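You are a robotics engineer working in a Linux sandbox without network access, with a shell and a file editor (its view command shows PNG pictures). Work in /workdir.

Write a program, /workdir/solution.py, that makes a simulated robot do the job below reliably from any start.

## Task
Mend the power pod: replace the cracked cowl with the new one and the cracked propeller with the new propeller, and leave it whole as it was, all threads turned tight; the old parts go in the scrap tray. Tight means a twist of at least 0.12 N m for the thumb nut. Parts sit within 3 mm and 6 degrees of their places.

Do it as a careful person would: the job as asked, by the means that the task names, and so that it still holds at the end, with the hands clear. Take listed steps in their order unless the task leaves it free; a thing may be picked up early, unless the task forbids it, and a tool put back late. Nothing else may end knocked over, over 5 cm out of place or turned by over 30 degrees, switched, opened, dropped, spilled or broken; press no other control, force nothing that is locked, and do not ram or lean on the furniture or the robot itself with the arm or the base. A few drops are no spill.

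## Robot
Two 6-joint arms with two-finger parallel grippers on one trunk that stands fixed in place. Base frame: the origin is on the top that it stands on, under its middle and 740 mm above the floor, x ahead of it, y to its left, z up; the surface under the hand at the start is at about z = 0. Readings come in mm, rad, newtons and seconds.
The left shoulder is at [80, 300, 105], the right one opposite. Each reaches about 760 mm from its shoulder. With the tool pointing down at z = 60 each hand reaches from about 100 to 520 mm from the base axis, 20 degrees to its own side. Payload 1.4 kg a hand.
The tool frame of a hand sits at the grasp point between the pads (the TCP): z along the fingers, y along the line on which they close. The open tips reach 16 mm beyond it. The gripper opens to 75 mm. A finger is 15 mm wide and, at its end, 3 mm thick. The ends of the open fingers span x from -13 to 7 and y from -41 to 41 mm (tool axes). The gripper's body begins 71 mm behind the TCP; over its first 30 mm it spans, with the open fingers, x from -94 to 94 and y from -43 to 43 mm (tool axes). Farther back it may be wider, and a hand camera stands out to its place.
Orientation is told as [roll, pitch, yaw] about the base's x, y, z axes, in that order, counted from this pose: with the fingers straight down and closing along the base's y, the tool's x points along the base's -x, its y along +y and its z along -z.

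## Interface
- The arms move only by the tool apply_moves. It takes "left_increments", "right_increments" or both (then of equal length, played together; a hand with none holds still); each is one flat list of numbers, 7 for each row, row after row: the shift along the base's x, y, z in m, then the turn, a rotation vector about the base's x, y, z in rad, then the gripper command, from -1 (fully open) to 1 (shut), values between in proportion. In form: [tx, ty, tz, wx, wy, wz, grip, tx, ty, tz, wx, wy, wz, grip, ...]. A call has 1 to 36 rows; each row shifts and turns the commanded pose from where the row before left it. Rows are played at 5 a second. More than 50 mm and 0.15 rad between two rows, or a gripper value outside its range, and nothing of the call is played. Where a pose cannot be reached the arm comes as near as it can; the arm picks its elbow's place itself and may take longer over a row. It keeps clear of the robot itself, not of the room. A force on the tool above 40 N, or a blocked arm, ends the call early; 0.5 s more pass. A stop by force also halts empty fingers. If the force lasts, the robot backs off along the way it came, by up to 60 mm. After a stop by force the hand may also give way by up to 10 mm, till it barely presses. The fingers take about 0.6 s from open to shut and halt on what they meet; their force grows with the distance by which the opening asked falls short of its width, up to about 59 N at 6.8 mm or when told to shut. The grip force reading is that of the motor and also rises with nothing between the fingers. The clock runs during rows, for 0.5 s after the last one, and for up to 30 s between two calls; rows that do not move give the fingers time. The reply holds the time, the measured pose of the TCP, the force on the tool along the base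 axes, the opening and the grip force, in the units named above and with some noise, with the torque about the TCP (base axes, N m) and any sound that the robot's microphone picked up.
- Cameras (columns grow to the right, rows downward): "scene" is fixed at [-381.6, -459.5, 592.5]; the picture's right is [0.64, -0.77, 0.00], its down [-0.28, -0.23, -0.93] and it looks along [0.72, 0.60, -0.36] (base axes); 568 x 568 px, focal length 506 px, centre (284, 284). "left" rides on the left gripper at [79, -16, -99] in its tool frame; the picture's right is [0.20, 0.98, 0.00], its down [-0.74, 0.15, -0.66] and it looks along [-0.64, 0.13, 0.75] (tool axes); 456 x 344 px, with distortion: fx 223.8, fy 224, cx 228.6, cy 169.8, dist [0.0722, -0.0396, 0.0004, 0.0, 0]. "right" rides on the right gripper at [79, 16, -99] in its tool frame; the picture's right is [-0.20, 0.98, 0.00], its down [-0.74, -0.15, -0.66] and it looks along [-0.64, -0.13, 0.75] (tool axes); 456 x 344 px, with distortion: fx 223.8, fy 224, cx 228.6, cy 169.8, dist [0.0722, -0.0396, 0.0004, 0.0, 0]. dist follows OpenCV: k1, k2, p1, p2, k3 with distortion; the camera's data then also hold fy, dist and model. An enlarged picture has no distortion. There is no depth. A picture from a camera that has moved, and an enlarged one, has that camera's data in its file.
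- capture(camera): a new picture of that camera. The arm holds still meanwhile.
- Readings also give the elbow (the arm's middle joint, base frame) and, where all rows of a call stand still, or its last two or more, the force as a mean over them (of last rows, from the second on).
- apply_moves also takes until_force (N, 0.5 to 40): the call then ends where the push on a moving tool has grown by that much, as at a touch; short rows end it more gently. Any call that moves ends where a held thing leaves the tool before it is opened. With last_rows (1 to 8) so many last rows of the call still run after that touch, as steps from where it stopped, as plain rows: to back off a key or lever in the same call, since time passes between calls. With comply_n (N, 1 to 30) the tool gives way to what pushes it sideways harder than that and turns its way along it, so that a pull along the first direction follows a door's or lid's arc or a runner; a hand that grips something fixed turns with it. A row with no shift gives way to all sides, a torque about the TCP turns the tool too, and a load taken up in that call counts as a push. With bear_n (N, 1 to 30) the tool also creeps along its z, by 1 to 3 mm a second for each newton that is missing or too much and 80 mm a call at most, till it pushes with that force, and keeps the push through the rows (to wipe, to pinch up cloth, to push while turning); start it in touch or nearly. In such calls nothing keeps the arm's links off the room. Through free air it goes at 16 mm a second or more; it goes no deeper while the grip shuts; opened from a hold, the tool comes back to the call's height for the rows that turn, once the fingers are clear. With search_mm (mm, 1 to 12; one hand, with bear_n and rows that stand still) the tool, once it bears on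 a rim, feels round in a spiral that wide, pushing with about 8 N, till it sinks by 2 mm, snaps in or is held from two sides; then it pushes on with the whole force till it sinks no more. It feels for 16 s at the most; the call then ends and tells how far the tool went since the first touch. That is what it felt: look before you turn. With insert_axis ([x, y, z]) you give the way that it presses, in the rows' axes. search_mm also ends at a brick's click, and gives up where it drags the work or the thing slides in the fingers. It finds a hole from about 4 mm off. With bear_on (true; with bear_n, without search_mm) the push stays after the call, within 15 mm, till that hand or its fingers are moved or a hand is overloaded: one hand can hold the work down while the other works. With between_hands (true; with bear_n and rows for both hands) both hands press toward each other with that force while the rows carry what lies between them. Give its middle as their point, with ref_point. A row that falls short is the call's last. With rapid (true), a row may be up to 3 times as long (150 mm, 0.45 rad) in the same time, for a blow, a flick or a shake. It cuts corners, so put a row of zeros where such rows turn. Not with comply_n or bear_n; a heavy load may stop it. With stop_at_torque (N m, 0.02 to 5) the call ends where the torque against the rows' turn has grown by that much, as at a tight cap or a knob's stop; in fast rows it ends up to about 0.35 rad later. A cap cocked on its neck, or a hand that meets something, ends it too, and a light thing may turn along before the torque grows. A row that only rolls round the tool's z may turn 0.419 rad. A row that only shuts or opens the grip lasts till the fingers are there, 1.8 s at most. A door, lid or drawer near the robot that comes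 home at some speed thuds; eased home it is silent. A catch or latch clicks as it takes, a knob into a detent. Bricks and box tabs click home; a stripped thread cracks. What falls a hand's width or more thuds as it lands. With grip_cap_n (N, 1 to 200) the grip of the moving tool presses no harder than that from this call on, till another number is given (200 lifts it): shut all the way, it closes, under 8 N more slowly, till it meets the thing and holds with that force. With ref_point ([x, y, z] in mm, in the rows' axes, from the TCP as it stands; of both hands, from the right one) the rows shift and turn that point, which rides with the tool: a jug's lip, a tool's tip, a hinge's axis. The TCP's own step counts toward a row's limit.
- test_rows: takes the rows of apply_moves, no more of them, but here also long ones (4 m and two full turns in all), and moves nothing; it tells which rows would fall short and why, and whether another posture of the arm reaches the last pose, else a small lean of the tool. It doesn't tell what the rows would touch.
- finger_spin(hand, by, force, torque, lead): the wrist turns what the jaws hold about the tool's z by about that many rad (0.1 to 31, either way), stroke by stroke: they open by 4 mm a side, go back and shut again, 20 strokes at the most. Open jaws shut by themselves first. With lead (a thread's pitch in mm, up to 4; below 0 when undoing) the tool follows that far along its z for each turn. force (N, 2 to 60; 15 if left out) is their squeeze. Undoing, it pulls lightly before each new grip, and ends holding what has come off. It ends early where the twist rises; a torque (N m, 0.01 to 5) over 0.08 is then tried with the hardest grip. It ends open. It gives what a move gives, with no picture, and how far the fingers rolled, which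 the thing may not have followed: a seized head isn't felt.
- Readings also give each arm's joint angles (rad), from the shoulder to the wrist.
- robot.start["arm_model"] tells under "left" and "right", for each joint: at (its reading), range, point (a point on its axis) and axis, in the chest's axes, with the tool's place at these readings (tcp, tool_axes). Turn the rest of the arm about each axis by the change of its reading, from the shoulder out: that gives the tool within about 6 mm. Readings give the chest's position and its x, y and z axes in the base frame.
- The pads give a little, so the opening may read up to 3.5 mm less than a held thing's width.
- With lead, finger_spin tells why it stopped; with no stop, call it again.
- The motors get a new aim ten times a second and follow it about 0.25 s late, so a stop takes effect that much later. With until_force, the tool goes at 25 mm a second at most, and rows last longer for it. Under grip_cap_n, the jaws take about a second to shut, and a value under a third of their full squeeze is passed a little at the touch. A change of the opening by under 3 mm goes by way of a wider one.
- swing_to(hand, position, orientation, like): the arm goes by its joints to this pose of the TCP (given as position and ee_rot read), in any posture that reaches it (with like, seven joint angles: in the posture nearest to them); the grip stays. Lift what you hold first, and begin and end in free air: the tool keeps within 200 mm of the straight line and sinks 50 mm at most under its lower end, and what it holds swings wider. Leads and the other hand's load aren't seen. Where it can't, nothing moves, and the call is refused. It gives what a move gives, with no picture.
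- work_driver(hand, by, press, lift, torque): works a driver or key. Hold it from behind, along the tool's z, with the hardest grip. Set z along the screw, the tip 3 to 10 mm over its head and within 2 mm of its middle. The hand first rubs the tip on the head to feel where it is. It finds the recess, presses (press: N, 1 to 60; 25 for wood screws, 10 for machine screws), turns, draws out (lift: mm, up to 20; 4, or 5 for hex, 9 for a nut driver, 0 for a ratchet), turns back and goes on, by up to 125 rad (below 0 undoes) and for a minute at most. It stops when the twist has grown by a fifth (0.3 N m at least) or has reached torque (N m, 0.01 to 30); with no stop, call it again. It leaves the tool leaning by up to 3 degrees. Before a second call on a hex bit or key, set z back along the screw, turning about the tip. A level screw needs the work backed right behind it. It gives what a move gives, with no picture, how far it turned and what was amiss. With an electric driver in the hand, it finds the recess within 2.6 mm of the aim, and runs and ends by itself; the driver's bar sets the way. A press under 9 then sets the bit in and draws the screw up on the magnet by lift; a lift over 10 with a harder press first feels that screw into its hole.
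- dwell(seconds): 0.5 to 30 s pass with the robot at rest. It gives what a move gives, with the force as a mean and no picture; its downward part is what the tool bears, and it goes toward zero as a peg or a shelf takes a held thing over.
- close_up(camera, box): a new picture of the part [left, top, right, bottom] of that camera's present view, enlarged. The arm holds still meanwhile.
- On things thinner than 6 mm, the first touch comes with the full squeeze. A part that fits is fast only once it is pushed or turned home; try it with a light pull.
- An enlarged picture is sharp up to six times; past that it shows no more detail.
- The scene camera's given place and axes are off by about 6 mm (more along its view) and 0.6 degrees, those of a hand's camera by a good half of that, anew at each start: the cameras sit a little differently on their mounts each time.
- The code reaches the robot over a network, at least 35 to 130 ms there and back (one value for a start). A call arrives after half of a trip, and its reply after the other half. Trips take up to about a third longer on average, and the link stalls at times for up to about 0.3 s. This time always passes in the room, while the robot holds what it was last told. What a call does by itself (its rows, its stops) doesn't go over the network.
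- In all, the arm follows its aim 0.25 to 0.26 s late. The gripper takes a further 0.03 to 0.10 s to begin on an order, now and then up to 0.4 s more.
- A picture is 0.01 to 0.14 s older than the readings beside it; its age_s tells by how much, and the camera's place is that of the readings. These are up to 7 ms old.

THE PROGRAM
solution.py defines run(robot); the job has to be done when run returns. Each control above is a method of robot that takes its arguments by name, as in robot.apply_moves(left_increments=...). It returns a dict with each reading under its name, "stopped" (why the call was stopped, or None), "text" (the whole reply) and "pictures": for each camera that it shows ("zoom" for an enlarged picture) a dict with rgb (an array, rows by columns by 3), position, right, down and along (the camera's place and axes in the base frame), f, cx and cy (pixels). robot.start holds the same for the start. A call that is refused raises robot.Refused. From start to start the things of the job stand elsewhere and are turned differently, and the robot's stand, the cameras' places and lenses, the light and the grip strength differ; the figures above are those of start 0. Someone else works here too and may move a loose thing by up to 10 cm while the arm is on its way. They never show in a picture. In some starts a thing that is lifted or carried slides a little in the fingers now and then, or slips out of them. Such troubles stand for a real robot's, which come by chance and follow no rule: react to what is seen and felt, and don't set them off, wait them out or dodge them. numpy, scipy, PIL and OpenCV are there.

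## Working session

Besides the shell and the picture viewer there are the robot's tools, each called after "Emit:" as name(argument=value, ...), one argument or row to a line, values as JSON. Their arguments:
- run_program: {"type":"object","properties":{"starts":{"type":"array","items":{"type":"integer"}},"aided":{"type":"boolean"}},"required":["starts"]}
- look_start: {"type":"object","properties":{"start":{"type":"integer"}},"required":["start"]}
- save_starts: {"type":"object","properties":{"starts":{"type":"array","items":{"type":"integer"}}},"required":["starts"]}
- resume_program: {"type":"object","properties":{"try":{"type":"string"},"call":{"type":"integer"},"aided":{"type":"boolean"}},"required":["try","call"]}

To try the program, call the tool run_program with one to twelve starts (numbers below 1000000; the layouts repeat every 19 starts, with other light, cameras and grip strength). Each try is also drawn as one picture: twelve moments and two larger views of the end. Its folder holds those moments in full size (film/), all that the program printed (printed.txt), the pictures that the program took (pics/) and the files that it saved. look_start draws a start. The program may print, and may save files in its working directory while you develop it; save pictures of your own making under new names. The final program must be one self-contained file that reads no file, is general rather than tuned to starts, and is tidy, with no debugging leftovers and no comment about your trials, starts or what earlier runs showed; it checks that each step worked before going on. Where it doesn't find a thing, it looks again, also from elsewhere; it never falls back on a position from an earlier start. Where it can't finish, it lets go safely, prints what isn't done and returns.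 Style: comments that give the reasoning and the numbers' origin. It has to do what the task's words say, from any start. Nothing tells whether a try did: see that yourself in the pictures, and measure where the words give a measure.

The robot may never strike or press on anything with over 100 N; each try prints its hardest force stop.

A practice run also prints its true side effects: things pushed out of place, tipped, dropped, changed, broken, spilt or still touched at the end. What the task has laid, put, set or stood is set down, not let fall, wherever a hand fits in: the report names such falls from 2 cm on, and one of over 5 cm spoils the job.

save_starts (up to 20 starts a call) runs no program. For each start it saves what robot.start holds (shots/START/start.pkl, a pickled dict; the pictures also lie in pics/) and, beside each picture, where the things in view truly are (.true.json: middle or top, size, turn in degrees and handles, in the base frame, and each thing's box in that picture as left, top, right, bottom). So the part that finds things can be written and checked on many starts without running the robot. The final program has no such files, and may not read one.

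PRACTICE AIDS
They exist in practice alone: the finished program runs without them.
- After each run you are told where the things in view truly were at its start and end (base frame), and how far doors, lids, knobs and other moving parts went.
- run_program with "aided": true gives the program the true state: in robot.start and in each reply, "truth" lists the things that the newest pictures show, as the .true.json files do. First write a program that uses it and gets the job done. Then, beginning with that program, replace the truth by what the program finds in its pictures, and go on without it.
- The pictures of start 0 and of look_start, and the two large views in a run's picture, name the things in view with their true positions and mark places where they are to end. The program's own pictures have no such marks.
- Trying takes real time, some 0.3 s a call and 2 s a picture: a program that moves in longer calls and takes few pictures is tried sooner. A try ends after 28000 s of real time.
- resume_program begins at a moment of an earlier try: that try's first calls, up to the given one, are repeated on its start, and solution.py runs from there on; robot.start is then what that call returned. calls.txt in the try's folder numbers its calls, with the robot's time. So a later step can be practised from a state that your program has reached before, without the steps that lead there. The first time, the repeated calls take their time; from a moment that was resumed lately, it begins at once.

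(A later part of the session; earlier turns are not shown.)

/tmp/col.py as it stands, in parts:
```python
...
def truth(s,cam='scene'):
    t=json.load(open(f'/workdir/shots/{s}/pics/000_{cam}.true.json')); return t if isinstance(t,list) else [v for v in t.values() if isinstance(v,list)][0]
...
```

Emit:
run_program(
  starts=[1,4,6,7,8,9,15,16,17,18],
  aided=true,
)

```text
start 1: the program ran to its end; ended at 672 s after 405 calls; force stops 0; side effects: none; picture: runs/032_start1/film.png
truly, at the start (base frame, mm): new cowl middle [417.0, 441.0, 26.0], turned -155.0 degrees; spinner backplate middle [367.0, 305.0, 95.0], turned -90.0 degrees; new propeller middle [253.0, 534.0, 20.0], turned -77.0 degrees; spinner cone middle [367.0, 305.0, 124.0], turned -90.0 degrees; cracked cowl middle [367.0, 305.0, 62.0], turned -90.0 degrees; cracked propeller middle [367.0, 305.0, 103.0], turned -90.0 degrees; scrap top [483.0, 133.0, 4.0], turned -98.0 degrees; red plug middle [434.0, -275.0, 6.0], turned -90.0 degrees; orange plug middle [430.0, -330.0, 6.0], turned -90.0 degrees; red plug middle [434.0, -215.0, 6.0], turned -90.0 degrees; red lead middle [313.0, -245.0, 3.0]; black plug middle [434.0, -160.0, 6.0], turned -90.0 degrees; scrap tray middle [483.0, 133.0, 15.0], turned -98.0 degrees; black lead middle [313.0, -130.0, 3.0]; black plug middle [434.0, -100.0, 6.0], turned -90.0 degrees; leaflet middle [657.0, 460.0, 133.0], turned -93.0 degrees
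truly, at the end (base frame, mm): new cowl middle [367.0, 304.0, 62.0], turned -177.0 degrees; spinner backplate middle [367.0, 305.0, 95.0], turned -133.0 degrees; new propeller middle [367.0, 305.0, 103.0], turned -90.0 degrees; thick washer middle [367.0, 305.0, 111.0], turned -133.0 degrees; thumb nut middle [367.0, 305.0, 119.0], turned -170.0 degrees; spinner cone middle [367.0, 305.0, 124.0], turned 89.0 degrees; cracked cowl middle [413.0, 125.0, 30.0], turned -117.0 degrees; cracked propeller middle [487.0, 170.0, 9.0], turned 171.0 degrees; scrap top [483.0, 133.0, 4.0], turned -98.0 degrees; red plug middle [434.0, -275.0, 6.0], turned -90.0 degrees; orange plug middle [430.0, -330.0, 6.0], turned -90.0 degrees; red plug middle [434.0, -215.0, 6.0], turned -90.0 degrees; red lead middle [313.0, -245.0, 3.0]; black plug middle [434.0, -160.0, 6.0], turned -90.0 degrees; black lead middle [313.0, -130.0, 3.0]; black plug middle [434.0, -100.0, 6.0], turned -90.0 degrees
The cone is on the table.
The thumb nut is on the table.
The washer is on the table.
The cracked propeller is in the scrap tray.
The backplate is on the table.
The cracked cowl is in the scrap tray.
The new cowl is on the pod.
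The backplate is on the pod.
The new propeller is on the pod.
The washer is on the pod.
The thumb nut is on the pod.
Trouble with the cone: the left hand does not reach [367. 304. 149.].
Trouble with the cone: the cone does not go home.
The cone is on the pod.

start 4: the program ran to its end; ended at 566 s after 344 calls; force stops 0; side effects: none; picture: runs/032_start4/film.png
truly, at the start (base frame, mm): spinner backplate middle [367.0, 305.0, 95.0], turned -90.0 degrees; new propeller middle [342.0, 523.0, 20.0], turned -109.0 degrees; spinner cone middle [367.0, 305.0, 124.0], turned -90.0 degrees; cracked cowl middle [367.0, 305.0, 62.0], turned -90.0 degrees; cracked propeller middle [367.0, 305.0, 103.0], turned -90.0 degrees; scrap top [458.0, 98.0, 4.0], turned -91.0 degrees; red plug middle [434.0, -275.0, 6.0], turned -90.0 degrees; orange plug middle [430.0, -330.0, 6.0], turned -90.0 degrees; red plug middle [434.0, -215.0, 6.0], turned -90.0 degrees; red lead middle [313.0, -245.0, 3.0]; black plug middle [434.0, -160.0, 6.0], turned -90.0 degrees; black lead middle [313.0, -130.0, 3.0]; black plug middle [434.0, -100.0, 6.0], turned -90.0 degrees; scrap tray middle [458.0, 98.0, 15.0], turned -91.0 degrees; leaflet middle [612.0, 419.0, 133.0], turned -92.0 degrees; propeller rest middle [342.0, 523.0, 12.0], turned -109.0 degrees
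truly, at the end (base frame, mm): new cowl middle [367.0, 304.0, 62.0], turned -178.0 degrees; spinner backplate middle [368.0, 305.0, 95.0], turned -89.0 degrees; new propeller middle [367.0, 305.0, 103.0], turned -90.0 degrees; thick washer middle [367.0, 305.0, 111.0], turned -90.0 degrees; thumb nut middle [367.0, 305.0, 119.0], turned -108.0 degrees; spinner cone middle [367.0, 305.0, 124.0], turned -90.0 degrees; cracked cowl middle [391.0, 79.0, 30.0], turned -124.0 degrees; cracked propeller middle [457.0, 131.0, 9.0], turned 179.0 degrees; red plug middle [434.0, -275.0, 6.0], turned -90.0 degrees; orange plug middle [430.0, -330.0, 6.0], turned -90.0 degrees; red plug middle [434.0, -215.0, 6.0], turned -90.0 degrees; red lead middle [313.0, -245.0, 3.0]; black plug middle [434.0, -160.0, 6.0], turned -90.0 degrees; black lead middle [313.0, -130.0, 3.0]; black plug middle [434.0, -100.0, 6.0], turned -90.0 degrees; propeller rest middle [341.0, 522.0, 12.0], turned -109.0 degrees
The cone is on the table.
The thumb nut is on the table.
The washer is on the table.
The cracked propeller is in the scrap tray.
The backplate is on the table.
The cracked cowl is in the scrap tray.
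The new cowl is on the pod.
The backplate is on the pod.
The new propeller is on the pod.
The washer is on the pod.
The thumb nut is on the pod.
The cone is on the pod.

start 6: the program ran to its end; ended at 354 s after 224 calls; force stops 0; side effects: pp back is still touched; picture: runs/032_start6/film.png
truly, at the start (base frame, mm): new cowl middle [378.0, 476.0, 26.0], turned 68.0 degrees; spinner backplate middle [367.0, 305.0, 95.0], turned -90.0 degrees; new propeller middle [248.0, 444.0, 20.0], turned -114.0 degrees; spinner cone middle [367.0, 305.0, 124.0], turned -90.0 degrees; cracked cowl middle [367.0, 305.0, 62.0], turned -90.0 degrees; cracked propeller middle [367.0, 305.0, 103.0], turned -90.0 degrees; scrap top [296.0, 142.0, 4.0], turned -104.0 degrees; red plug middle [434.0, -275.0, 6.0], turned -90.0 degrees; orange plug middle [430.0, -330.0, 6.0], turned -90.0 degrees; red plug middle [434.0, -215.0, 6.0], turned -90.0 degrees; red lead middle [313.0, -245.0, 3.0]; black plug middle [434.0, -160.0, 6.0], turned -90.0 degrees; leaflet middle [590.0, 379.0, 133.0], turned -91.0 degrees; scrap tray middle [296.0, 142.0, 15.0], turned -104.0 degrees; black lead middle [313.0, -130.0, 3.0]; black plug middle [434.0, -100.0, 6.0], turned -90.0 degrees
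truly, at the end (base frame, mm): new cowl middle [367.0, 305.0, 62.0], turned 39.0 degrees; spinner backplate middle [183.0, 438.0, 4.0], turned 21.0 degrees; new propeller middle [248.0, 444.0, 20.0], turned -114.0 degrees; thick washer middle [267.0, 277.0, 3.0], turned -178.0 degrees; thumb nut middle [267.0, 324.0, 6.0], turned 108.0 degrees; spinner cone middle [162.0, 506.0, 25.0], turned -129.0 degrees; cracked cowl middle [366.0, 146.0, 30.0], turned -118.0 degrees; cracked propeller middle [283.0, 103.0, 9.0], turned 166.0 degrees; scrap top [296.0, 142.0, 4.0], turned -104.0 degrees; propeller rest middle [248.0, 444.0, 12.0], turned -114.0 degrees; red plug middle [434.0, -275.0, 6.0], turned -90.0 degrees; orange plug middle [430.0, -330.0, 6.0], turned -90.0 degrees; red plug middle [434.0, -215.0, 6.0], turned -90.0 degrees; red lead middle [313.0, -245.0, 3.0]; black plug middle [434.0, -160.0, 6.0], turned -90.0 degrees; black lead middle [313.0, -130.0, 3.0]
The cone is on the table.
The thumb nut is on the table.
The washer is on the table.
The cracked propeller is in the scrap tray.
The backplate is on the table.
The cracked cowl is in the scrap tray.
The new cowl is on the pod.
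Trouble with the backplate: the backplate did not come up.
Trouble with the backplate: the fingers did not close on the backplate.
Trouble with the backplate: the fingers did not close on the backplate.
Trouble with the backplate: the fingers did not close on the backplate.
Trouble with the backplate: the fingers did not close on the backplate.
Stopped: the backplate could not be got on the pod

start 7: the program ran to its end; ended at 594 s after 353 calls; force stops 0; side effects: none; picture: runs/032_start7/film.png
truly, at the start (base frame, mm): new cowl middle [429.0, 411.0, 26.0], turned -46.0 degrees; spinner backplate middle [367.0, 305.0, 95.0], turned -90.0 degrees; new propeller middle [213.0, 448.0, 20.0], turned -101.0 degrees; spinner cone middle [367.0, 305.0, 124.0], turned -90.0 degrees; cracked cowl middle [367.0, 305.0, 62.0], turned -90.0 degrees; cracked propeller middle [367.0, 305.0, 103.0], turned -90.0 degrees; scrap top [337.0, 127.0, 4.0], turned -115.0 degrees; red plug middle [434.0, -275.0, 6.0], turned -90.0 degrees; orange plug middle [430.0, -330.0, 6.0], turned -90.0 degrees; red plug middle [434.0, -215.0, 6.0], turned -90.0 degrees; red lead middle [313.0, -245.0, 3.0]; black plug middle [434.0, -160.0, 6.0], turned -90.0 degrees; scrap tray middle [337.0, 127.0, 15.0], turned -115.0 degrees; black lead middle [313.0, -130.0, 3.0]; black plug middle [434.0, -100.0, 6.0], turned -90.0 degrees; propeller rest middle [213.0, 448.0, 12.0], turned -101.0 degrees
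truly, at the end (base frame, mm): new cowl middle [367.0, 305.0, 62.0], turned -62.0 degrees; spinner backplate middle [367.0, 305.0, 95.0], turned -110.0 degrees; new propeller middle [367.0, 305.0, 103.0], turned -90.0 degrees; thick washer middle [367.0, 305.0, 111.0], turned -110.0 degrees; thumb nut middle [367.0, 305.0, 119.0], turned -97.0 degrees; spinner cone middle [367.0, 305.0, 124.0], turned -90.0 degrees; cracked cowl middle [327.0, 111.0, 30.0], turned -126.0 degrees; cracked propeller middle [348.0, 163.0, 9.0], turned -24.0 degrees; scrap top [337.0, 127.0, 4.0], turned -115.0 degrees; red plug middle [434.0, -275.0, 6.0], turned -90.0 degrees; orange plug middle [430.0, -330.0, 6.0], turned -90.0 degrees; red plug middle [434.0, -215.0, 6.0], turned -90.0 degrees; red lead middle [313.0, -245.0, 3.0]; black plug middle [434.0, -160.0, 6.0], turned -90.0 degrees; propeller rest middle [212.0, 447.0, 12.0], turned -101.0 degrees; black lead middle [313.0, -130.0, 3.0]
The cone is on the table.
The thumb nut is on the table.
The washer is on the table.
The cracked propeller is in the scrap tray.
The backplate is on the table.
The cracked cowl is in the scrap tray.
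The new cowl is on the pod.
The backplate is on the pod.
The new propeller is on the pod.
The washer is on the pod.
The thumb nut is on the pod.
The cone is on the pod.

start 8: the program ran to its end; ended at 793 s after 600 calls; force stops 0; side effects: none; picture: runs/032_start8/film.png
truly, at the start (base frame, mm): new cowl middle [369.0, 439.0, 26.0], turned 21.0 degrees; spinner backplate middle [367.0, 305.0, 95.0], turned -90.0 degrees; new propeller middle [211.0, 425.0, 20.0], turned -65.0 degrees; spinner cone middle [367.0, 305.0, 124.0], turned -90.0 degrees; cracked cowl middle [367.0, 305.0, 62.0], turned -90.0 degrees; cracked propeller middle [367.0, 305.0, 103.0], turned -90.0 degrees; scrap top [329.0, 125.0, 4.0], turned -87.0 degrees; red plug middle [434.0, -275.0, 6.0], turned -90.0 degrees; orange plug middle [430.0, -330.0, 6.0], turned -90.0 degrees; red plug middle [434.0, -215.0, 6.0], turned -90.0 degrees; red lead middle [313.0, -245.0, 3.0]; black plug middle [434.0, -160.0, 6.0], turned -90.0 degrees; black lead middle [313.0, -130.0, 3.0]; propeller rest middle [211.0, 425.0, 12.0], turned -65.0 degrees; black plug middle [434.0, -100.0, 6.0], turned -90.0 degrees; wiring chart middle [699.0, -435.0, 173.0], turned -90.0 degrees
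truly, at the end (base frame, mm): new cowl middle [367.0, 305.0, 62.0], turned -3.0 degrees; spinner backplate middle [367.0, 305.0, 95.0], turned -111.0 degrees; new propeller middle [367.0, 305.0, 103.0], turned -90.0 degrees; thick washer middle [366.0, 305.0, 111.0], turned -129.0 degrees; thumb nut middle [367.0, 305.0, 119.0], turned -91.0 degrees; spinner cone middle [233.0, 362.0, 28.0], turned -128.0 degrees; cracked cowl middle [321.0, 143.0, 30.0], turned -121.0 degrees; cracked propeller middle [325.0, 86.0, 9.0], turned -178.0 degrees; scrap top [329.0, 123.0, 4.0], turned -87.0 degrees; red plug middle [434.0, -275.0, 6.0], turned -90.0 degrees; orange plug middle [430.0, -330.0, 6.0], turned -90.0 degrees; red plug middle [434.0, -215.0, 6.0], turned -90.0 degrees; red lead middle [313.0, -245.0, 3.0]; black plug middle [434.0, -160.0, 6.0], turned -90.0 degrees; propeller rest middle [210.0, 425.0, 12.0], turned -65.0 degrees; black lead middle [313.0, -130.0, 3.0]
The cone is on the table.
The thumb nut is on the table.
The washer is on the table.
The cracked propeller is in the scrap tray.
The backplate is on the table.
The cracked cowl is in the scrap tray.
The new cowl is on the pod.
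The backplate is on the pod.
The new propeller is on the pod.
The washer is on the pod.
The thumb nut is on the pod.
Trouble with the cone: the left hand does not reach [363. 308. 148.].
Trouble with the cone: the cone is not where it is sought.
Trouble with the cone: the cone is not where it is sought.
Trouble with the cone: the cone is not where it is sought.
Trouble with the cone: the cone is not where it is sought.
Stopped: the cone could not be got on the pod

start 9: the program ran to its end; ended at 785 s after 530 calls; force stops 0; side effects: none; picture: runs/032_start9/film.png
truly, at the start (base frame, mm): new cowl middle [377.0, 411.0, 26.0], turned -103.0 degrees; spinner backplate middle [367.0, 305.0, 95.0], turned -90.0 degrees; new propeller middle [214.0, 495.0, 20.0], turned -63.0 degrees; spinner cone middle [367.0, 305.0, 124.0], turned -90.0 degrees; cracked cowl middle [367.0, 305.0, 62.0], turned -90.0 degrees; cracked propeller middle [367.0, 305.0, 103.0], turned -90.0 degrees; scrap top [388.0, 106.0, 4.0], turned -87.0 degrees; red plug middle [434.0, -275.0, 6.0], turned -90.0 degrees; orange plug middle [430.0, -330.0, 6.0], turned -90.0 degrees; red plug middle [434.0, -215.0, 6.0], turned -90.0 degrees; red lead middle [313.0, -245.0, 3.0]; black plug middle [434.0, -160.0, 6.0], turned -90.0 degrees; black lead middle [313.0, -130.0, 3.0]; scrap tray middle [388.0, 106.0, 15.0], turned -87.0 degrees; black plug middle [434.0, -100.0, 6.0], turned -90.0 degrees; leaflet middle [631.0, 427.0, 133.0], turned -86.0 degrees
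truly, at the end (base frame, mm): new cowl middle [367.0, 305.0, 62.0], turned -120.0 degrees; spinner backplate middle [367.0, 305.0, 95.0], turned -90.0 degrees; new propeller middle [367.0, 305.0, 103.0], turned -90.0 degrees; thick washer middle [367.0, 305.0, 111.0], turned -77.0 degrees; thumb nut middle [367.0, 305.0, 119.0], turned -66.0 degrees; spinner cone middle [367.0, 305.0, 124.0], turned -91.0 degrees; cracked cowl middle [320.0, 84.0, 30.0], turned -131.0 degrees; cracked propeller middle [385.0, 140.0, 9.0], turned -178.0 degrees; scrap top [388.0, 106.0, 4.0], turned -87.0 degrees; red plug middle [434.0, -275.0, 6.0], turned -90.0 degrees; orange plug middle [430.0, -330.0, 6.0], turned -90.0 degrees; red plug middle [434.0, -215.0, 6.0], turned -90.0 degrees; red lead middle [313.0, -245.0, 3.0]; black plug middle [434.0, -160.0, 6.0], turned -90.0 degrees; black lead middle [313.0, -130.0, 3.0]; propeller rest middle [212.0, 494.0, 12.0], turned -63.0 degrees
The cone is on the table.
The thumb nut is on the table.
The washer is on the table.
The cracked propeller is in the scrap tray.
The backplate is on the table.
The cracked cowl is in the scrap tray.
The new cowl is on the pod.
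The backplate is on the pod.
The new propeller is on the pod.
The washer is on the pod.
The thumb nut is on the pod.
Trouble with the cone: the cone does not go home.
Trouble with the cone: the cone does not go home.
Trouble with the cone: the cone does not go home.
The cone is on the pod.

start 15: the program ran to its end; ended at 254 s after 159 calls; force stops 0; side effects: pp prop old is still touched; picture: runs/032_start15/film.png
truly, at the start (base frame, mm): new cowl middle [228.0, 103.0, 26.0], turned 145.0 degrees; spinner backplate middle [317.0, 55.0, 95.0], turned -90.0 degrees; new propeller middle [265.0, 308.0, 20.0], turned -63.0 degrees; spinner cone middle [317.0, 55.0, 124.0], turned -90.0 degrees; cracked cowl middle [317.0, 55.0, 62.0], turned -90.0 degrees; cracked propeller middle [317.0, 55.0, 103.0], turned -90.0 degrees; scrap top [418.0, -213.0, 4.0], turned -96.0 degrees; black plug middle [384.0, -350.0, 6.0], turned -90.0 degrees; scrap tray middle [418.0, -213.0, 15.0], turned -96.0 degrees; black plug middle [384.0, -410.0, 6.0], turned -90.0 degrees; propeller rest middle [265.0, 308.0, 12.0], turned -63.0 degrees; black lead middle [263.0, -380.0, 3.0]; red plug middle [384.0, -465.0, 6.0], turned -90.0 degrees; leaflet middle [536.0, 123.0, 133.0], turned -98.0 degrees; red plug middle [384.0, -525.0, 6.0], turned -90.0 degrees; red lead middle [263.0, -495.0, 3.0]
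truly, at the end (base frame, mm): new cowl middle [228.0, 103.0, 26.0], turned 145.0 degrees; spinner backplate middle [317.0, 55.0, 95.0], turned -85.0 degrees; new propeller middle [265.0, 308.0, 20.0], turned -63.0 degrees; thick washer middle [141.0, 137.0, 3.0], turned 153.0 degrees; thumb nut middle [242.0, 201.0, 6.0], turned -110.0 degrees; spinner cone middle [144.0, 58.0, 25.0], turned -117.0 degrees; cracked cowl middle [317.0, 55.0, 62.0], turned -90.0 degrees; cracked propeller middle [223.0, -217.0, 119.0], turned -117.0 degrees; scrap top [421.0, -213.0, 4.0], turned -96.0 degrees; propeller rest middle [265.0, 308.0, 12.0], turned -63.0 degrees; black lead middle [263.0, -380.0, 3.0]; scrap tray middle [421.0, -213.0, 15.0], turned -96.0 degrees; red lead middle [263.0, -495.0, 3.0]; leaflet middle [536.0, 123.0, 133.0], turned -98.0 degrees
The cone is on the table.
The thumb nut is on the table.
The washer is on the table.
Trouble with the cracked propeller: the cracked propeller came down on something.
Trouble with the cracked propeller: there is no place for the cracked propeller on the table.
Trouble with the cracked propeller: there is no place for the cracked propeller on the table.
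Trouble with the cracked propeller: there is no place for the cracked propeller on the table.
Trouble with the cracked propeller: there is no place for the cracked propeller on the table.
Stopped: the cracked propeller could not be got in the scrap tray

start 16: the program ran to its end; ended at 635 s after 376 calls; force stops 0; side effects: none; picture: runs/032_start16/film.png
truly, at the start (base frame, mm): new cowl middle [171.0, 159.0, 26.0], turned 32.0 degrees; spinner backplate middle [317.0, 55.0, 95.0], turned -90.0 degrees; new propeller middle [314.0, 237.0, 20.0], turned -76.0 degrees; spinner cone middle [317.0, 55.0, 124.0], turned -90.0 degrees; cracked cowl middle [317.0, 55.0, 62.0], turned -90.0 degrees; cracked propeller middle [317.0, 55.0, 103.0], turned -90.0 degrees; scrap top [440.0, -196.0, 4.0], turned -82.0 degrees; black plug middle [384.0, -350.0, 6.0], turned -90.0 degrees; propeller rest middle [314.0, 237.0, 12.0], turned -76.0 degrees; scrap tray middle [440.0, -196.0, 15.0], turned -82.0 degrees; black plug middle [384.0, -410.0, 6.0], turned -90.0 degrees; black lead middle [263.0, -380.0, 3.0]; red plug middle [384.0, -465.0, 6.0], turned -90.0 degrees; leaflet middle [539.0, 141.0, 133.0], turned -93.0 degrees; red plug middle [384.0, -525.0, 6.0], turned -90.0 degrees; red lead middle [263.0, -495.0, 3.0]
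truly, at the end (base frame, mm): new cowl middle [317.0, 55.0, 62.0], turned 19.0 degrees; spinner backplate middle [317.0, 55.0, 95.0], turned -92.0 degrees; new propeller middle [317.0, 55.0, 103.0], turned 89.0 degrees; thick washer middle [317.0, 54.0, 111.0], turned -94.0 degrees; thumb nut middle [317.0, 55.0, 119.0], turned -157.0 degrees; spinner cone middle [317.0, 55.0, 124.0], turned -90.0 degrees; cracked cowl middle [371.0, -187.0, 30.0], turned -123.0 degrees; cracked propeller middle [440.0, -240.0, 9.0], turned -172.0 degrees; scrap top [440.0, -198.0, 4.0], turned -82.0 degrees; black lead middle [263.0, -380.0, 3.0]; red lead middle [263.0, -495.0, 3.0]; black plug middle [384.0, -410.0, 6.0], turned -90.0 degrees; black plug middle [384.0, -350.0, 6.0], turned -90.0 degrees; red plug middle [384.0, -465.0, 6.0], turned -90.0 degrees; propeller rest middle [313.0, 237.0, 12.0], turned -76.0 degrees; red plug middle [384.0, -525.0, 6.0], turned -90.0 degrees
The cone is on the table.
The thumb nut is on the table.
The washer is on the table.
The cracked propeller is in the scrap tray.
The backplate is on the table.
The cracked cowl is in the scrap tray.
The new cowl is on the pod.
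The backplate is on the pod.
The new propeller is on the pod.
The washer is on the pod.
The thumb nut is on the pod.
The cone is on the pod.

start 17: the program ran to its end; ended at 630 s after 357 calls; force stops 0; side effects: none; picture: runs/032_start17/film.png
truly, at the start (base frame, mm): new cowl middle [134.0, 106.0, 26.0], turned 39.0 degrees; spinner backplate middle [317.0, 55.0, 95.0], turned -90.0 degrees; new propeller middle [299.0, 303.0, 20.0], turned -106.0 degrees; spinner cone middle [317.0, 55.0, 124.0], turned -90.0 degrees; cracked cowl middle [317.0, 55.0, 62.0], turned -90.0 degrees; cracked propeller middle [317.0, 55.0, 103.0], turned -90.0 degrees; scrap top [390.0, -194.0, 4.0], turned -77.0 degrees; black plug middle [384.0, -350.0, 6.0], turned -90.0 degrees; propeller rest middle [299.0, 303.0, 12.0], turned -106.0 degrees; scrap tray middle [390.0, -194.0, 15.0], turned -77.0 degrees; black plug middle [384.0, -410.0, 6.0], turned -90.0 degrees; leaflet middle [539.0, 200.0, 133.0], turned -104.0 degrees; black lead middle [263.0, -380.0, 3.0]; red plug middle [384.0, -465.0, 6.0], turned -90.0 degrees; red plug middle [384.0, -525.0, 6.0], turned -90.0 degrees; red lead middle [263.0, -495.0, 3.0]
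truly, at the end (base frame, mm): new cowl middle [317.0, 56.0, 62.0], turned 64.0 degrees; spinner backplate middle [317.0, 55.0, 95.0], turned -89.0 degrees; new propeller middle [317.0, 55.0, 103.0], turned 90.0 degrees; thick washer middle [317.0, 55.0, 111.0], turned -91.0 degrees; thumb nut middle [317.0, 55.0, 119.0], turned -85.0 degrees; spinner cone middle [317.0, 55.0, 124.0], turned -90.0 degrees; cracked cowl middle [370.0, -182.0, 30.0], turned -122.0 degrees; cracked propeller middle [392.0, -235.0, 9.0], turned -168.0 degrees; scrap top [390.0, -194.0, 4.0], turned -77.0 degrees; black lead middle [263.0, -380.0, 3.0]; propeller rest middle [297.0, 304.0, 12.0], turned -106.0 degrees; red lead middle [263.0, -495.0, 3.0]; black plug middle [384.0, -410.0, 6.0], turned -90.0 degrees; black plug middle [384.0, -350.0, 6.0], turned -90.0 degrees; red plug middle [384.0, -465.0, 6.0], turned -90.0 degrees; red plug middle [384.0, -525.0, 6.0], turned -90.0 degrees
The cone is on the table.
The thumb nut is on the table.
The washer is on the table.
The cracked propeller is in the scrap tray.
The backplate is on the table.
The cracked cowl is in the scrap tray.
The new cowl is on the pod.
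The backplate is on the pod.
The new propeller is on the pod.
The washer is on the pod.
The thumb nut is on the pod.
The cone is on the pod.

start 18: the program ran to its end; ended at 663 s after 407 calls; force stops 0; side effects: none; picture: runs/032_start18/film.png
truly, at the start (base frame, mm): new cowl middle [318.0, 161.0, 26.0], turned 104.0 degrees; spinner backplate middle [317.0, 55.0, 95.0], turned -90.0 degrees; new propeller middle [191.0, 164.0, 20.0], turned -62.0 degrees; spinner cone middle [317.0, 55.0, 124.0], turned -90.0 degrees; cracked cowl middle [317.0, 55.0, 62.0], turned -90.0 degrees; cracked propeller middle [317.0, 55.0, 103.0], turned -90.0 degrees; scrap top [417.0, -208.0, 4.0], turned -84.0 degrees; black plug middle [384.0, -350.0, 6.0], turned -90.0 degrees; scrap tray middle [417.0, -208.0, 15.0], turned -84.0 degrees; black plug middle [384.0, -410.0, 6.0], turned -90.0 degrees; black lead middle [263.0, -380.0, 3.0]; red plug middle [384.0, -465.0, 6.0], turned -90.0 degrees; leaflet middle [555.0, 127.0, 133.0], turned -87.0 degrees; red plug middle [384.0, -525.0, 6.0], turned -90.0 degrees; propeller rest middle [191.0, 164.0, 12.0], turned -62.0 degrees; red lead middle [263.0, -495.0, 3.0]
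truly, at the end (base frame, mm): new cowl middle [317.0, 55.0, 62.0], turned 87.0 degrees; spinner backplate middle [317.0, 55.0, 95.0], turned -90.0 degrees; new propeller middle [317.0, 55.0, 103.0], turned -90.0 degrees; thick washer middle [317.0, 55.0, 111.0], turned -91.0 degrees; thumb nut middle [317.0, 55.0, 119.0], turned -158.0 degrees; spinner cone middle [317.0, 55.0, 124.0], turned -91.0 degrees; cracked cowl middle [347.0, -200.0, 30.0], turned -125.0 degrees; cracked propeller middle [417.0, -251.0, 9.0], turned -174.0 degrees; scrap top [418.0, -211.0, 4.0], turned -84.0 degrees; black lead middle [263.0, -380.0, 3.0]; red lead middle [263.0, -495.0, 3.0]; black plug middle [384.0, -410.0, 6.0], turned -90.0 degrees; black plug middle [384.0, -350.0, 6.0], turned -90.0 degrees; red plug middle [384.0, -465.0, 6.0], turned -90.0 degrees; red plug middle [384.0, -525.0, 6.0], turned -90.0 degrees; orange plug middle [380.0, -580.0, 6.0], turned -90.0 degrees
The cone is on the table.
The thumb nut is on the table.
The washer is on the table.
The cracked propeller is in the scrap tray.
The backplate is on the table.
The cracked cowl is in the scrap tray.
The new cowl is on the pod.
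The backplate is on the pod.
The new propeller is on the pod.
The washer is on the pod.
The thumb nut is on the pod.
The cone is on the pod.
```

```bash
cd /workdir; cat > dev/lg.sh <<'E'
#!/bin/bash
# lg.sh RUN FROM TO : log lines between call numbers
awk -v a=$2 -v b=$3 '{n=substr($1,2)+0; if(n>=a&&n<=b) print}' /workdir/runs/$1/log.txt | sed -E 's/^\[([0-9]+) [0-9]+s\] +/\1 /; s/ +/ /g; s/\[ /[/g; s/ \]/]/g; s/\/push / /; s/^([0-9]+) mv /\1 /' | cut -c1-${4:-150}
E
chmod +x dev/lg.sh; grep -h "TROUBLE" runs/032_start{6,15}/log.txt | cut -c1-60 | head -8; n=$(grep -m1 TROUBLE runs/032_start6/log.txt | tr -d '[' | cut -d' ' -f1); dev/lg.sh 032_start6 $((n-8)) $((n+8)); echo; n=$(grep -m1 TROUBLE runs/032_start15/log.txt | tr -d '[' | cut -d' ' -f1); dev/lg.sh 032_start15 $((n-14)) $((n+6))
```

```text
[192 313s] TROUBLE the backplate did not come up
[200 323s] TROUBLE the fingers did not close on the backplat
[208 333s] TROUBLE the fingers did not close on the backplat
[216 344s] TROUBLE the fingers did not close on the backplat
[224 354s] TROUBLE the fingers did not close on the backplat
[224 354s] TROUBLE the backplate could not be got on the pod
[134 227s] TROUBLE the cracked propeller came down on someth
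[159 254s] TROUBLE there is no place for the cracked propell
184 release/move 7 [367.2 304.9 108.5] [-0.5 -4.1 0.6] F [-0.2 0.3 -1.] Tz -0.01 gap 67.7 
184 STEP 7 backplate on the pod real 381
185 PLAN backplate on the pod [180.3 440.8 18.7] [0. 0. 89.5]
186 fetch/travel 23 [180.7 441.1 53.5] [-0.3 -0.4 89.7] F [1.2 3.5 0.4] Tz 0.03 gap 62.0 
187 fit 40 ex left backplate 0.98/100 [180. 440.9 1.8] [-0. -0.5 106.9] d [-0.3 0.2 -0.1]
187 -> [180. 440.9 1.8] [0. 0. 106.9] TRUE [180.0, 438.0] z[0.0, 8.0] yaw 18.0 tilt 0
188 fetch/move 5 [180.6 439.7 25.9] [0.3 0.2 89.6] F [-1.3 -0.6 0.5] Tz -0.03 gap 62.0 
189 fetch/touch_down 4 [180.4 439.4 17.8] [0.4 0.2 89.6] F [-1.4 1. 5.8] Tz 0.01 gap 61.9 
190 fetch 3 [179.8 438.6 18.4] [0.4 0.4 89.6] F [-0.9 0.4 -1.5] Tz 0.01 gap 62.0 
191 fetch/grip 1 [180.8 439.1 18.2] [0.4 0.1 89.6] F [-0.8 0.6 0.3] Tz -0.01 gap 42.1 
192 fetch/lift 7 [181.9 436.9 45.6] [0.8 0.4 89.5] F [0.3 2. -0.4] Tz -0.03 gap 42.0 
192 TROUBLE the backplate did not come up
192 RECOVER
193 recover/grip 1 [182.1 438.2 46.2] [0.5 0.2 89.5] F [-0.1 -0.7 -0.1] Tz -0.01 gap 52.2 
194 PLAN backplate on the pod [181.7 438.6 16.8] [0. 0. 88.7]
195 fetch/travel 14 [180.6 437.7 49.3] [-0.2 0. 88.6] F [-1.2 -0.3 0.3] Tz -0.05 gap 62.1 
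196 fit 41 ex left backplate 1.00/101 [181.4 440.5 1.6] [-0. -0.4 106.7] d [-0.2 1.9 1.6]
196 -> [181.4 440.5 1.6] [0. 0. 106.7] TRUE [181.0, 437.0] z[0.0, 8.0] yaw 20.0 tilt 0
197 fetch/move 4 [183.5 439.7 25.9] [0.3 0.2 88.6] F [0.5 0.2 0.6] Tz -0.03 gap 62.1 
198 fetch/touch_down 4 [182.8 439.5 17.9] [0.4 0.3 88.7] F [-0.5 0.6 5.7] Tz -0.01 gap 62.2 
199 fetch 3 [182.8 439.4 18.1] [0.4 0.3 88.7] F [0.6 0.7 0.5] Tz -0.01 gap 62.0 
200 fetch/grip 1 [183.5 439.7 18.5] [0.3 0.2 88.7] F [-0.1 -0.1 0.2] Tz -0.02 gap 41.6 
200 TROUBLE the fingers did not close on the backplate
200 RECOVER

120 calibrate/move 8 [269.6 -35.1 180.4] [0.6 -9.9 53.5] F [1.1 1.2 0.5] Tz -0.02 gap 75.1 
121 fit 28 cal 0.67/267 [318.2 57.6 -0.3] [-0.1 0.1 0.4] d [0. 0.2 -0.3]
121 CAL right [0.4 0.1 -0.2 -0. 2. -0.7] [-2.1 -0.1 -2.] [318.2 57.4 0.] [0. 0. 0.4]
121 PLAN cracked propeller in the scrap tray [318.2 54.5 116.8] [0. -16. 90.4]
122 fetch/travel 10 [319.2 52.7 149.7] [-0.7 -16.6 90.4] F [-7.2 -7.9 -5.1] Tz 0.05 gap 26.9 
123 fit 29 pod 0.68/197 [318. 58. -0.4] [0. 0. 0.4] d [-0.2 0.6 -0.4]
124 fit 30 ex right cracked propeller 0.46/63 [318.1 57.2 98.7] [-0.1 -0.2 121.9] d [-0.1 -0.2 -0.3]
124 -> None TRUE [317.0, 54.0] z[99.0, 108.0] yaw -127.0 tilt 0
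125 fetch/move 5 [316.5 53.9 121.2] [0.3 -15.4 90.7] F [-4.5 -6.6 -4.4] Tz 0.06 gap 26.9 
126 fetch/move 3 [317.9 56.1 117.5] [-0.1 -16.2 90.6] F [3.7 4.1 2.1] Tz 0.04 gap 26.9 
127 fetch/grip 1 [317.9 54.6 118.] [-0.1 -16.2 90.5] F [1.9 1.3 0.3] Tz 0.04 gap 15.8 
128 fetch/lift 8 [319.6 54.4 153.9] [-0.1 -16.4 90.4] F [-7.4 -8.6 -5.4] Tz -0.05 gap 15.8 
129 set_down/aimed_at/travel 15 [350. -238.3 193.] [0.2 -9.7 14.6] F [-0.1 0.7 -1.4] Tz -0.02 gap 15.8 
130 fit 31 ex right scrap tray 0.97/57 [417.1 -216.3 -2.8] [0.5 -0. 84.7] d [-4. -8.4 -2.8]
130 -> [415.4 -216.7 -0.] [0. 0. 84.7] TRUE [418.0, -213.0] z[0.0, 30.0] yaw -96.0 tilt 0
131 set_down/travel 8 [408.6 -254. 137.7] [-0.3 -15.8 -4.8] F [0.5 0.8 1.3] Tz -0.03 gap 15.7 
132 fit 32 hold 0.54/69 [411.8 -254.4 119.4] [-1.5 -0.4 -96.8] d [-4.7 0.4 -0.7]
132 grasp [2.2 -0.1 18.2] [17.7 0.3 89.6] room [411.3 -254.3 119.7] [-1.9 -0.1 -94.5] TRUE [411.0, -253.0] z[118.0, 134.0] yaw 148.0 tilt 2
133 set_down/move 9 [413.2 -255. 43.5] [0.4 -19.7 -6.4] F [1.2 -0.2 5.] Tz 0.01 gap 15.7 
134 set_down/touch_down 5 [415.6 -255.8 37.7] [0.1 -20.9 -6.5] F [-1.6 1.8 6.2] Tz 0.02 gap 15.8 
134 TROUBLE the cracked propeller came down on something
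134 RECOVER
136 recover/set_down/travel 23 [197.1 -88. 114.6] [-0.2 -14.8 75.9] F [2.2 1.1 0.2] Tz -0.01 gap 15.8 
137 bare False (array([205.4, -84.6, 0.]), np.float64(31.0))
139 recover/set_down/travel 10 [147. -58.8 133.5] [-0.2 -17.4 70.4] F [1.2 0.8 0.5] Tz -0.01 gap 15.8 
140 bare False (array([148.9, -55.8, 0.]), np.float64(31.0))
```

```bash
cd /workdir; cat > dev/tl.py <<'E'
import sys,ast
# tl.py RUN name : timeline of a thing's true pose
last=None
for l in open(f'/workdir/runs/{sys.argv[1]}/truth.txt'):
    n,t,r=l.split(' ',2)
    for x in ast.literal_eval(r):
        if x[0]==sys.argv[2] and (last is None or max(abs(a-b) for a,b in zip([*x[1],*x[2:]],[*last[1],*last[2:]]))>float(sys.argv[3]) ):
            print(n,t,*x[1:]); last=x
E
python3 dev/tl.py 032_start15 'cracked propeller' 1.5 | head -12; grep "STEP" runs/032_start15/log.txt | cut -c1-60; for r in runs/03[12]_start*; do echo $r $(grep "fit.*ex.*cracked prop" $r/log.txt | head -1 | sed -E 's/.*propeller//' | cut -c1-60) $(grep "fetch/grip" $r/log.txt | sed -E 's/.*gap ([0-9.]+).*/\1/'); done
```

```text
1 0 [317.0, 55.0, 103.0] -90.0 0
96 165.1 [317.0, 54.0, 103.0] -127.0 0
127 212.9 [317.0, 55.0, 103.0] -117.0 1
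128 215.2 [318.0, 56.0, 141.0] -117.0 1
129 218.8 [351.0, -237.0, 181.0] 167.0 8
131 221.8 [411.0, -253.0, 126.0] 148.0 2
133 225.1 [416.0, -254.0, 32.0] 147.0 3
134 226.8 [419.0, -255.0, 26.0] 148.0 10
136 232.2 [197.0, -90.0, 99.0] -129.0 4
139 235.2 [147.0, -60.0, 117.0] -134.0 6
142 238.4 [232.0, -143.0, 119.0] -163.0 7
145 241.2 [176.0, -130.0, 118.0] -149.0 6
[22 20s] STEP 0 cone on the table real 50
[40 46s] STEP 1 thumb nut on the table real 89
[90 156s] STEP 2 washer on the table real 224
[107 181s] STEP 3 cracked propeller in the scrap tray real 2
runs/031_start0 0.91/148 [366. 305.2 99. ] [0.4 0.2 0.3] d [-0.1 0.2 -0. 43.2 21.7 16.8 44.8 56.3 56.1 44.7 16.5 21.8 20.4 42.9
runs/031_start11 0.92/147 [320.4 54.5 99. ] [ 0.6 -0.2 0. ] d [-0.3 0.1 41.9 22.0 16.4 44.7 55.7 54.8 44.5 16.6 20.3 19.1 42.1 43.3 43.2 42.8
runs/031_start2 0.88/138 [366.9 302.5 99.3] [ 0.5 0.2 -0.2] d [ 0.1 -0.4 43.3 21.5 16.8 45.0 56.4 56.2 44.8 16.5 21.8 19.9 43.0
runs/031_start3 0.90/145 [367.1 306.5 99.3] [ 0.5 0.1 -0.1] d [0. 0.4 0. 43.6 21.9 16.9 44.8 56.5 54.8 44.6 16.9 20.3 19.1 43.4
runs/032_start1 0.55/74 [367.1 302. 98.9] [ -0.3 0. 165.8] d [-0.4 -0. 43.1 21.8 16.6 44.6 56.2 56.3 44.7 17.0 21.8 20.0 43.6 42.9 41.9
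runs/032_start15 0.46/63 [318.1 57.2 98.7] [ -0.1 -0.2 121.9] d [-0.1 -0. 42.1 21.5 15.8
runs/032_start16 0.85/134 [321.4 55.3 99.2] [ 0.5 -0.1 -0.1] d [0.2 0.2 0. 41.5 21.5 16.9 44.1 55.6 55.9 43.8 17.0 21.3 19.0 42.2
runs/032_start17 0.85/118 [321.8 55.8 99.4] [ -0.2 0.1 -179.5] d [-0.5 42.2 21.6 16.9 43.9 55.7 54.8 43.8 17.0 21.6 19.0 41.2
runs/032_start18 0.95/139 [319.4 56.4 99. ] [ 0.5 -0.2 0.6] d [0.2 0.6 0. 42.4 21.4 16.7 44.5 55.8 55.1 44.8 16.4 21.7 19.2 42.2
runs/032_start4 0.93/140 [367.7 303.4 99.1] [ 0.5 -0. -0.6] d [ 0.1 -0. 42.2 21.8 16.7 44.9 56.4 56.8 44.8 16.9 21.6 20.2 42.5
runs/032_start6 0.93/141 [367.1 303.6 99.2] [ 0.5 0.1 -1. ] d [-0.1 -0.2 42.8 21.7 16.8 44.7 56.3 55.6 42.1 41.6 41.7 41.6 41.9
runs/032_start7 0.83/122 [367.2 303.8 99.3] [ 0.1 0.3 179.9] d [-1. -0 43.3 21.5 16.6 44.1 56.2 56.3 44.3 17.1 21.5 19.0 43.5
runs/032_start8 0.94/147 [364. 307.6 99.3] [ 0.4 0.1 -0.4] d [-0.5 0.3 43.4 21.7 16.5 44.5 56.4 56.2 44.7 16.8 21.7 19.3 44.0
runs/032_start9 0.88/145 [367.2 305.5 98.7] [ 0.5 0.2 -0.1] d [ 0. -0. 43.5 21.3 16.5 44.6 56.0 56.4 44.7 16.6 21.0 18.9 43.6 43.5 43.4 43.6
```

```bash
cd /workdir; for s in 1 8 9; do echo == $s; n=$(grep -m1 TROUBLE runs/032_start$s/log.txt | tr -d '[' | cut -d' ' -f1); m=$(grep -m1 "STEP 11" runs/032_start$s/log.txt | tr -d '[' | cut -d' ' -f1); dev/lg.sh 032_start$s $((m+1)) $((n)) | grep -v "fetch/move"; done
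```

```text
== 1
331 PLAN cone on the pod [271.4 151. 29.2] [0. 0. 24.9]
332 fetch/travel 15 [270.2 150. 80.9] [-0.2 -0.2 25.] F [1.1 0.6 0.3] Tz 0.04 gap 62.1 
333 fit 59 ex left cone 0.96/80 [270.8 152.4 1.5] [-0. -0. 143.4] d [-0.6 1.4 0.1]
333 -> [270.8 152.4 1.5] [0. 0. -36.6] TRUE [270.0, 155.0] z[0.0, 50.0] yaw -126.0 tilt 0
336 fetch/grip 1 [271.1 152. 27.9] [0.1 -0.3 24.6] F [0.2 0.1 1.5] Tz -0.01 gap 43.6 
337 fetch/lift 9 [272.8 152.4 71.1] [0.4 -0. 24.6] F [0.1 -0.1 -3.3] Tz 0.03 gap 43.6 
338 put_on/travel 28 [366. 303.5 169.] [0.2 0.1 -119.2] F [-0.4 -0.8 -0.6] Tz 0.01 gap 43.6 
339 fit 60 hold 0.85/74 [364.6 303.7 142.7] [0.8 -0.4 179.7] d [-1.6 0. 0.1]
339 grasp [0.4 -0. 26.3] [-0.7 -0.7 61.1] room [364.6 303.7 142.7] [0.8 -0.4 179.7] TRUE [364.0, 306.0] z[142.0, 194.0] yaw 90.0 tilt 2
340 fit 61 pod 0.84/190 [366.5 301.8 -1.] [-0.1 -0.1 -0.5] d [-1.1 -1.1 -1.]
341 find_shaft/move 4 [368.6 302.8 158.5] [-0. 0. -119.7] F [0.2 0.7 -0.2] Tz -0.02 gap 43.6 
342 put_on/find_shaft 2 [366.4 301.3 155.3] [-0. 1.1 -119.8] F [5.7 0.2 2.5] Tz -0.06 gap 43.6 
342 TROUBLE the left hand does not reach [367. 304. 149.]
342 RECOVER
== 8
334 PLAN cone on the pod [271.9 448.9 28.7] [0. 0. 95.1]
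335 fetch/travel 21 [269.3 448.4 81.4] [-0.4 -0.4 95.1] F [0. 0.6 1.1] Tz 0.02 gap 62.0 
336 fit 55 ex left cone 0.89/74 [270.4 448.8 1.] [0.2 0.1 32.5] d [-1.4 -0.1 0.1]
336 -> [270.4 448.8 1.] [0. 0. 32.5] TRUE [273.0, 445.0] z[0.0, 50.0] yaw -57.0 tilt 0
339 fetch/grip 1 [271. 448.9 27.4] [-0.1 -0. 95.5] F [0. -0.3 1.7] Tz 0.02 gap 44.0 
340 fetch/lift 9 [271.7 447.7 69.] [0.2 0.2 95.6] F [0.1 -0.4 -1.4] Tz 0.0 gap 44.0 
341 put_on/travel 36 [364.5 307.8 184.6] [3.4 1.6 -116.9] F [-3.6 0.8 -2.9] Tz 0.02 gap 44.0 
342 put_on/travel 2 [365.4 306.7 169.5] [-0.3 -0.1 -117.3] F [-0.7 -0.4 -0.7] Tz 0.01 gap 44.0 
343 fit 56 hold 0.77/68 [364. 306.9 143.7] [-1. -0.4 -179.9] d [-1.3 0. 0.6]
343 grasp [0.7 0.1 25.9] [1.1 -0.2 62.6] room [364. 306.9 143.7] [-1. -0.4 -179.9] TRUE [367.0, 304.0] z[143.0, 194.0] yaw 90.0 tilt 1
344 fit 57 pod 0.85/217 [363.7 307.4 -0.5] [-0. -0.2 -0.3] d [-0.8 0.1 -0.5]
345 find_shaft/move 4 [364.2 308.2 157.] [-0.1 -0.7 -117.4] F [1.1 -0.4 -0.1] Tz 0.0 gap 44.0 
346 put_on/find_shaft 2 [364.1 307.4 158.] [1. -1. -117.7] F [1. -0.9 1.1] Tz 0.01 gap 44.0 
346 TROUBLE the left hand does not reach [363. 308. 148.]
346 RECOVER
== 9
359 PLAN cone on the pod [243.3 323.1 28.9] [0. -8. 7.2]
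360 fetch/travel 12 [244. 324. 79.8] [-0.1 -8.5 7.5] F [1.9 0. 1.3] Tz 0.05 gap 62.2 
361 fit 53 ex left cone 0.98/60 [244.7 323.3 1.4] [0. -0.2 5.1] d [-0. -0. 0.9]
361 -> [244.7 323.3 1.4] [0. 0. 5.1] TRUE [243.0, 323.0] z[0.0, 50.0] yaw -84.0 tilt 0
364 fetch/grip 1 [242.9 323.3 28.2] [0.1 -7.4 7.2] F [-0.9 -0.4 0.3] Tz 0.03 gap 43.6 
365 fetch/lift 9 [243.6 323.5 72.] [0.1 -6.9 7.1] F [-0.5 -1. -1.2] Tz 0.04 gap 43.6 
366 put_on/travel 12 [364.2 305.5 170.7] [0.3 -10. 1.6] F [0.1 0.1 0.6] Tz 0.01 gap 43.6 
367 fit 54 hold 0.83/55 [367.8 305.8 143.9] [0.1 -3.7 0.] d [0.6 0. -0.1]
367 grasp [0.9 -0.1 26.8] [0.4 6.2 1.7] room [367.8 305.8 143.9] [0.1 -3.7 0.] TRUE [366.0, 306.0] z[142.0, 195.0] yaw -90.0 tilt 3
368 fit 55 pod 0.87/258 [367. 305.5 0.3] [-0. -0.1 -0.3] d [-0.2 -0.1 0.3]
369 find_shaft/move 4 [367. 305. 158.1] [0.2 -6.7 1.5] F [-2.4 0.5 -1.5] Tz -0.01 gap 43.6 
370 put_on/find_shaft 2 [365.4 304.9 157.6] [0.1 -6.2 1.6] F [-0.2 0. -1.7] Tz 0.0 gap 43.6 
371 find_shaft/press 18 [365.1 303.4 146.1] [0.1 -5.7 0.9] F [-4.2 -0.1 -2.4] Tz -0.03 gap 43.6 
372 put_on 6 [364.6 304.3 127.9] [-0. -5.3 1.2] F [1.4 -0.4 1.1] Tz 0.01 gap 43.6 
373 put_on/press 4 [363.9 304.3 125.2] [-0. -6. 1.2] F [2. -0.9 5.7] Tz 0.01 gap 43.6 
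374 put_on/press 13 [363.7 304.3 125.8] [-0. -6.9 1.2] F [2. -0.7 7.4] Tz 0.0 gap 43.6 
375 put_on/press 13 [364.2 304.3 125.5] [-0. -7.2 1.2] F [1.2 -0.6 9.3] Tz -0.02 gap 43.6 
376 put_on/press 13 [363.6 304.2 125.4] [-0.1 -7.5 1.3] F [1.4 0.2 12.1] Tz -0.03 gap 43.6 
376 TROUBLE the cone does not go home
376 RECOVER
```

```bash
cd /workdir; for r in runs/03[12]_start*; do echo $r $(grep "heard" $r/log.txt | sed -E "s/^\[([0-9]+) .*mv ([a-z_\/]+) [0-9]+ \[ *[-0-9.]+ +[-0-9.]+ +([-0-9.]+) *\].*'heard': (.*)\}/\1:\2:\3:\4/"); done; dev/lg.sh 032_start9 376 420 | grep -v "fetch/move\|release" | head -60
```

```text
runs/031_start0 31:fetch/lift/push:157.3:'pop' 437:put_on/press/push:129.:'snap'
runs/031_start11 35:fetch/lift/push:164.7:'pop'
runs/031_start2 38:fetch/lift/push:159.5:'pop' 365:put_on/press/push:128.6:'snap'
runs/031_start3 37:fetch/lift/push:159.1:'pop' 346:put_on/press/push:127.3:'snap'
runs/032_start1 42:fetch/lift/push:161.1:'pop' 401:put_on/press/push:128.3:'snap'
runs/032_start15 30:fetch/lift/push:165.6:'pop'
runs/032_start16 33:fetch/lift/push:166.:'pop' 372:put_on/press/push:128.6:'snap'
runs/032_start17 30:fetch/lift/push:164.9:'pop' 353:put_on/press/push:128.1:'snap'
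runs/032_start18 33:fetch/lift/push:158.6:'pop' 403:put_on/press/push:125.6:'snap'
runs/032_start4 34:fetch/lift/push:161.5:'pop' 340:put_on/press/push:127.1:'snap'
runs/032_start6 30:fetch/lift/push:159.2:'pop'
runs/032_start7 46:fetch/lift/push:164.1:'pop' 349:put_on/press/push:126.9:'snap'
runs/032_start8 47:fetch/lift/push:159.5:'pop'
runs/032_start9 41:fetch/lift/push:160.6:'pop' 526:put_on/press/push:126.7:'snap'
376 put_on/press 13 [363.6 304.2 125.4] [-0.1 -7.5 1.3] F [1.4 0.2 12.1] Tz -0.03 gap 43.6 
376 TROUBLE the cone does not go home
376 RECOVER
377 recover 10 [363.5 304. 160.2] [-0.3 -7. 1.2] F [-0.4 -0.1 -0.4] Tz -0.03 gap 43.6 
379 recover/set_down/travel 11 [228.7 365.8 141.8] [0.4 -6.3 20.5] F [0.1 0.3 0.5] Tz -0.02 gap 43.6 
380 bare True (array([232.7, 366.2, 0.]), np.float64(45.1))
381 fit 56 hold 0.89/59 [230.9 366.7 115.2] [0.1 -0.5 19.1] d [0.1 0.1 -0.1]
381 grasp [0.8 -0. 26.9] [0.5 5.9 1.6] room [230.9 366.7 115.2] [0.1 -0.5 19.1] TRUE [230.0, 367.0] z[114.0, 165.0] yaw -71.0 tilt 1
382 set_down/move 9 [232.5 366.8 36.4] [0.2 -5.8 21.2] F [-0.4 0.6 0.3] Tz 0.02 gap 43.6 
383 set_down/touch_down 5 [233.3 366.5 28.8] [0.2 -5.9 21.2] F [1.2 -0.3 4.5] Tz 0.02 gap 43.6 
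387 fit 57 ex left cone 0.97/59 [234.4 367.4 1.4] [0.2 -0.2 19.4] d [-1.4 0.6 -0.7]
387 -> [234.4 367.4 1.4] [0. 0. 19.4] TRUE [233.0, 366.0] z[0.0, 50.0] yaw -70.0 tilt 0
410 PLAN cone on the pod [233. 366.9 29.9] [0. -8. 21.2]
411 fetch/travel 12 [232.9 366. 80.6] [0.1 -8.2 21.1] F [-0.7 1.2 0.3] Tz 0.02 gap 62.4 
412 fit 58 ex left cone 0.98/60 [234.4 367.1 1.2] [0.3 -0.2 19.3] d [0. -0.4 -0.2]
412 -> [234.4 367.1 1.2] [0. 0. 19.3] TRUE [233.0, 366.0] z[0.0, 50.0] yaw -70.0 tilt 0
415 fetch/grip 1 [233. 366. 28.7] [-0.1 -7.8 20.9] F [-1.4 0.6 1.3] Tz -0.02 gap 43.5 
416 fetch/lift 9 [232.8 365.1 72.3] [-0.1 -7.6 20.9] F [0.4 0.4 -1.3] Tz -0.02 gap 43.5 
417 put_on/travel 13 [365.6 305.5 171.] [-0. -8.2 1.2] F [-5.9 0.6 -4.2] Tz -0.07 gap 43.5 
418 fit 59 hold 0.93/61 [369. 305.3 144.] [0.6 -1.4 -0.2] d [1.5 -0.2 0.4]
418 grasp [0.8 0.1 27.4] [-0.5 6.9 1.4] room [369. 305.3 144.] [0.6 -1.4 -0.2] TRUE [368.0, 305.0] z[144.0, 195.0] yaw -90.0 tilt 1
419 fit 60 pod 0.86/257 [367. 305.4 0.] [0.1 0.1 -0.3] d [-0.2 -0.1 0.]
420 find_shaft/move 4 [364.4 306.4 159.9] [-0.3 -6.7 1.2] F [0.8 0. -0.6] Tz -0.02 gap 43.5 
```

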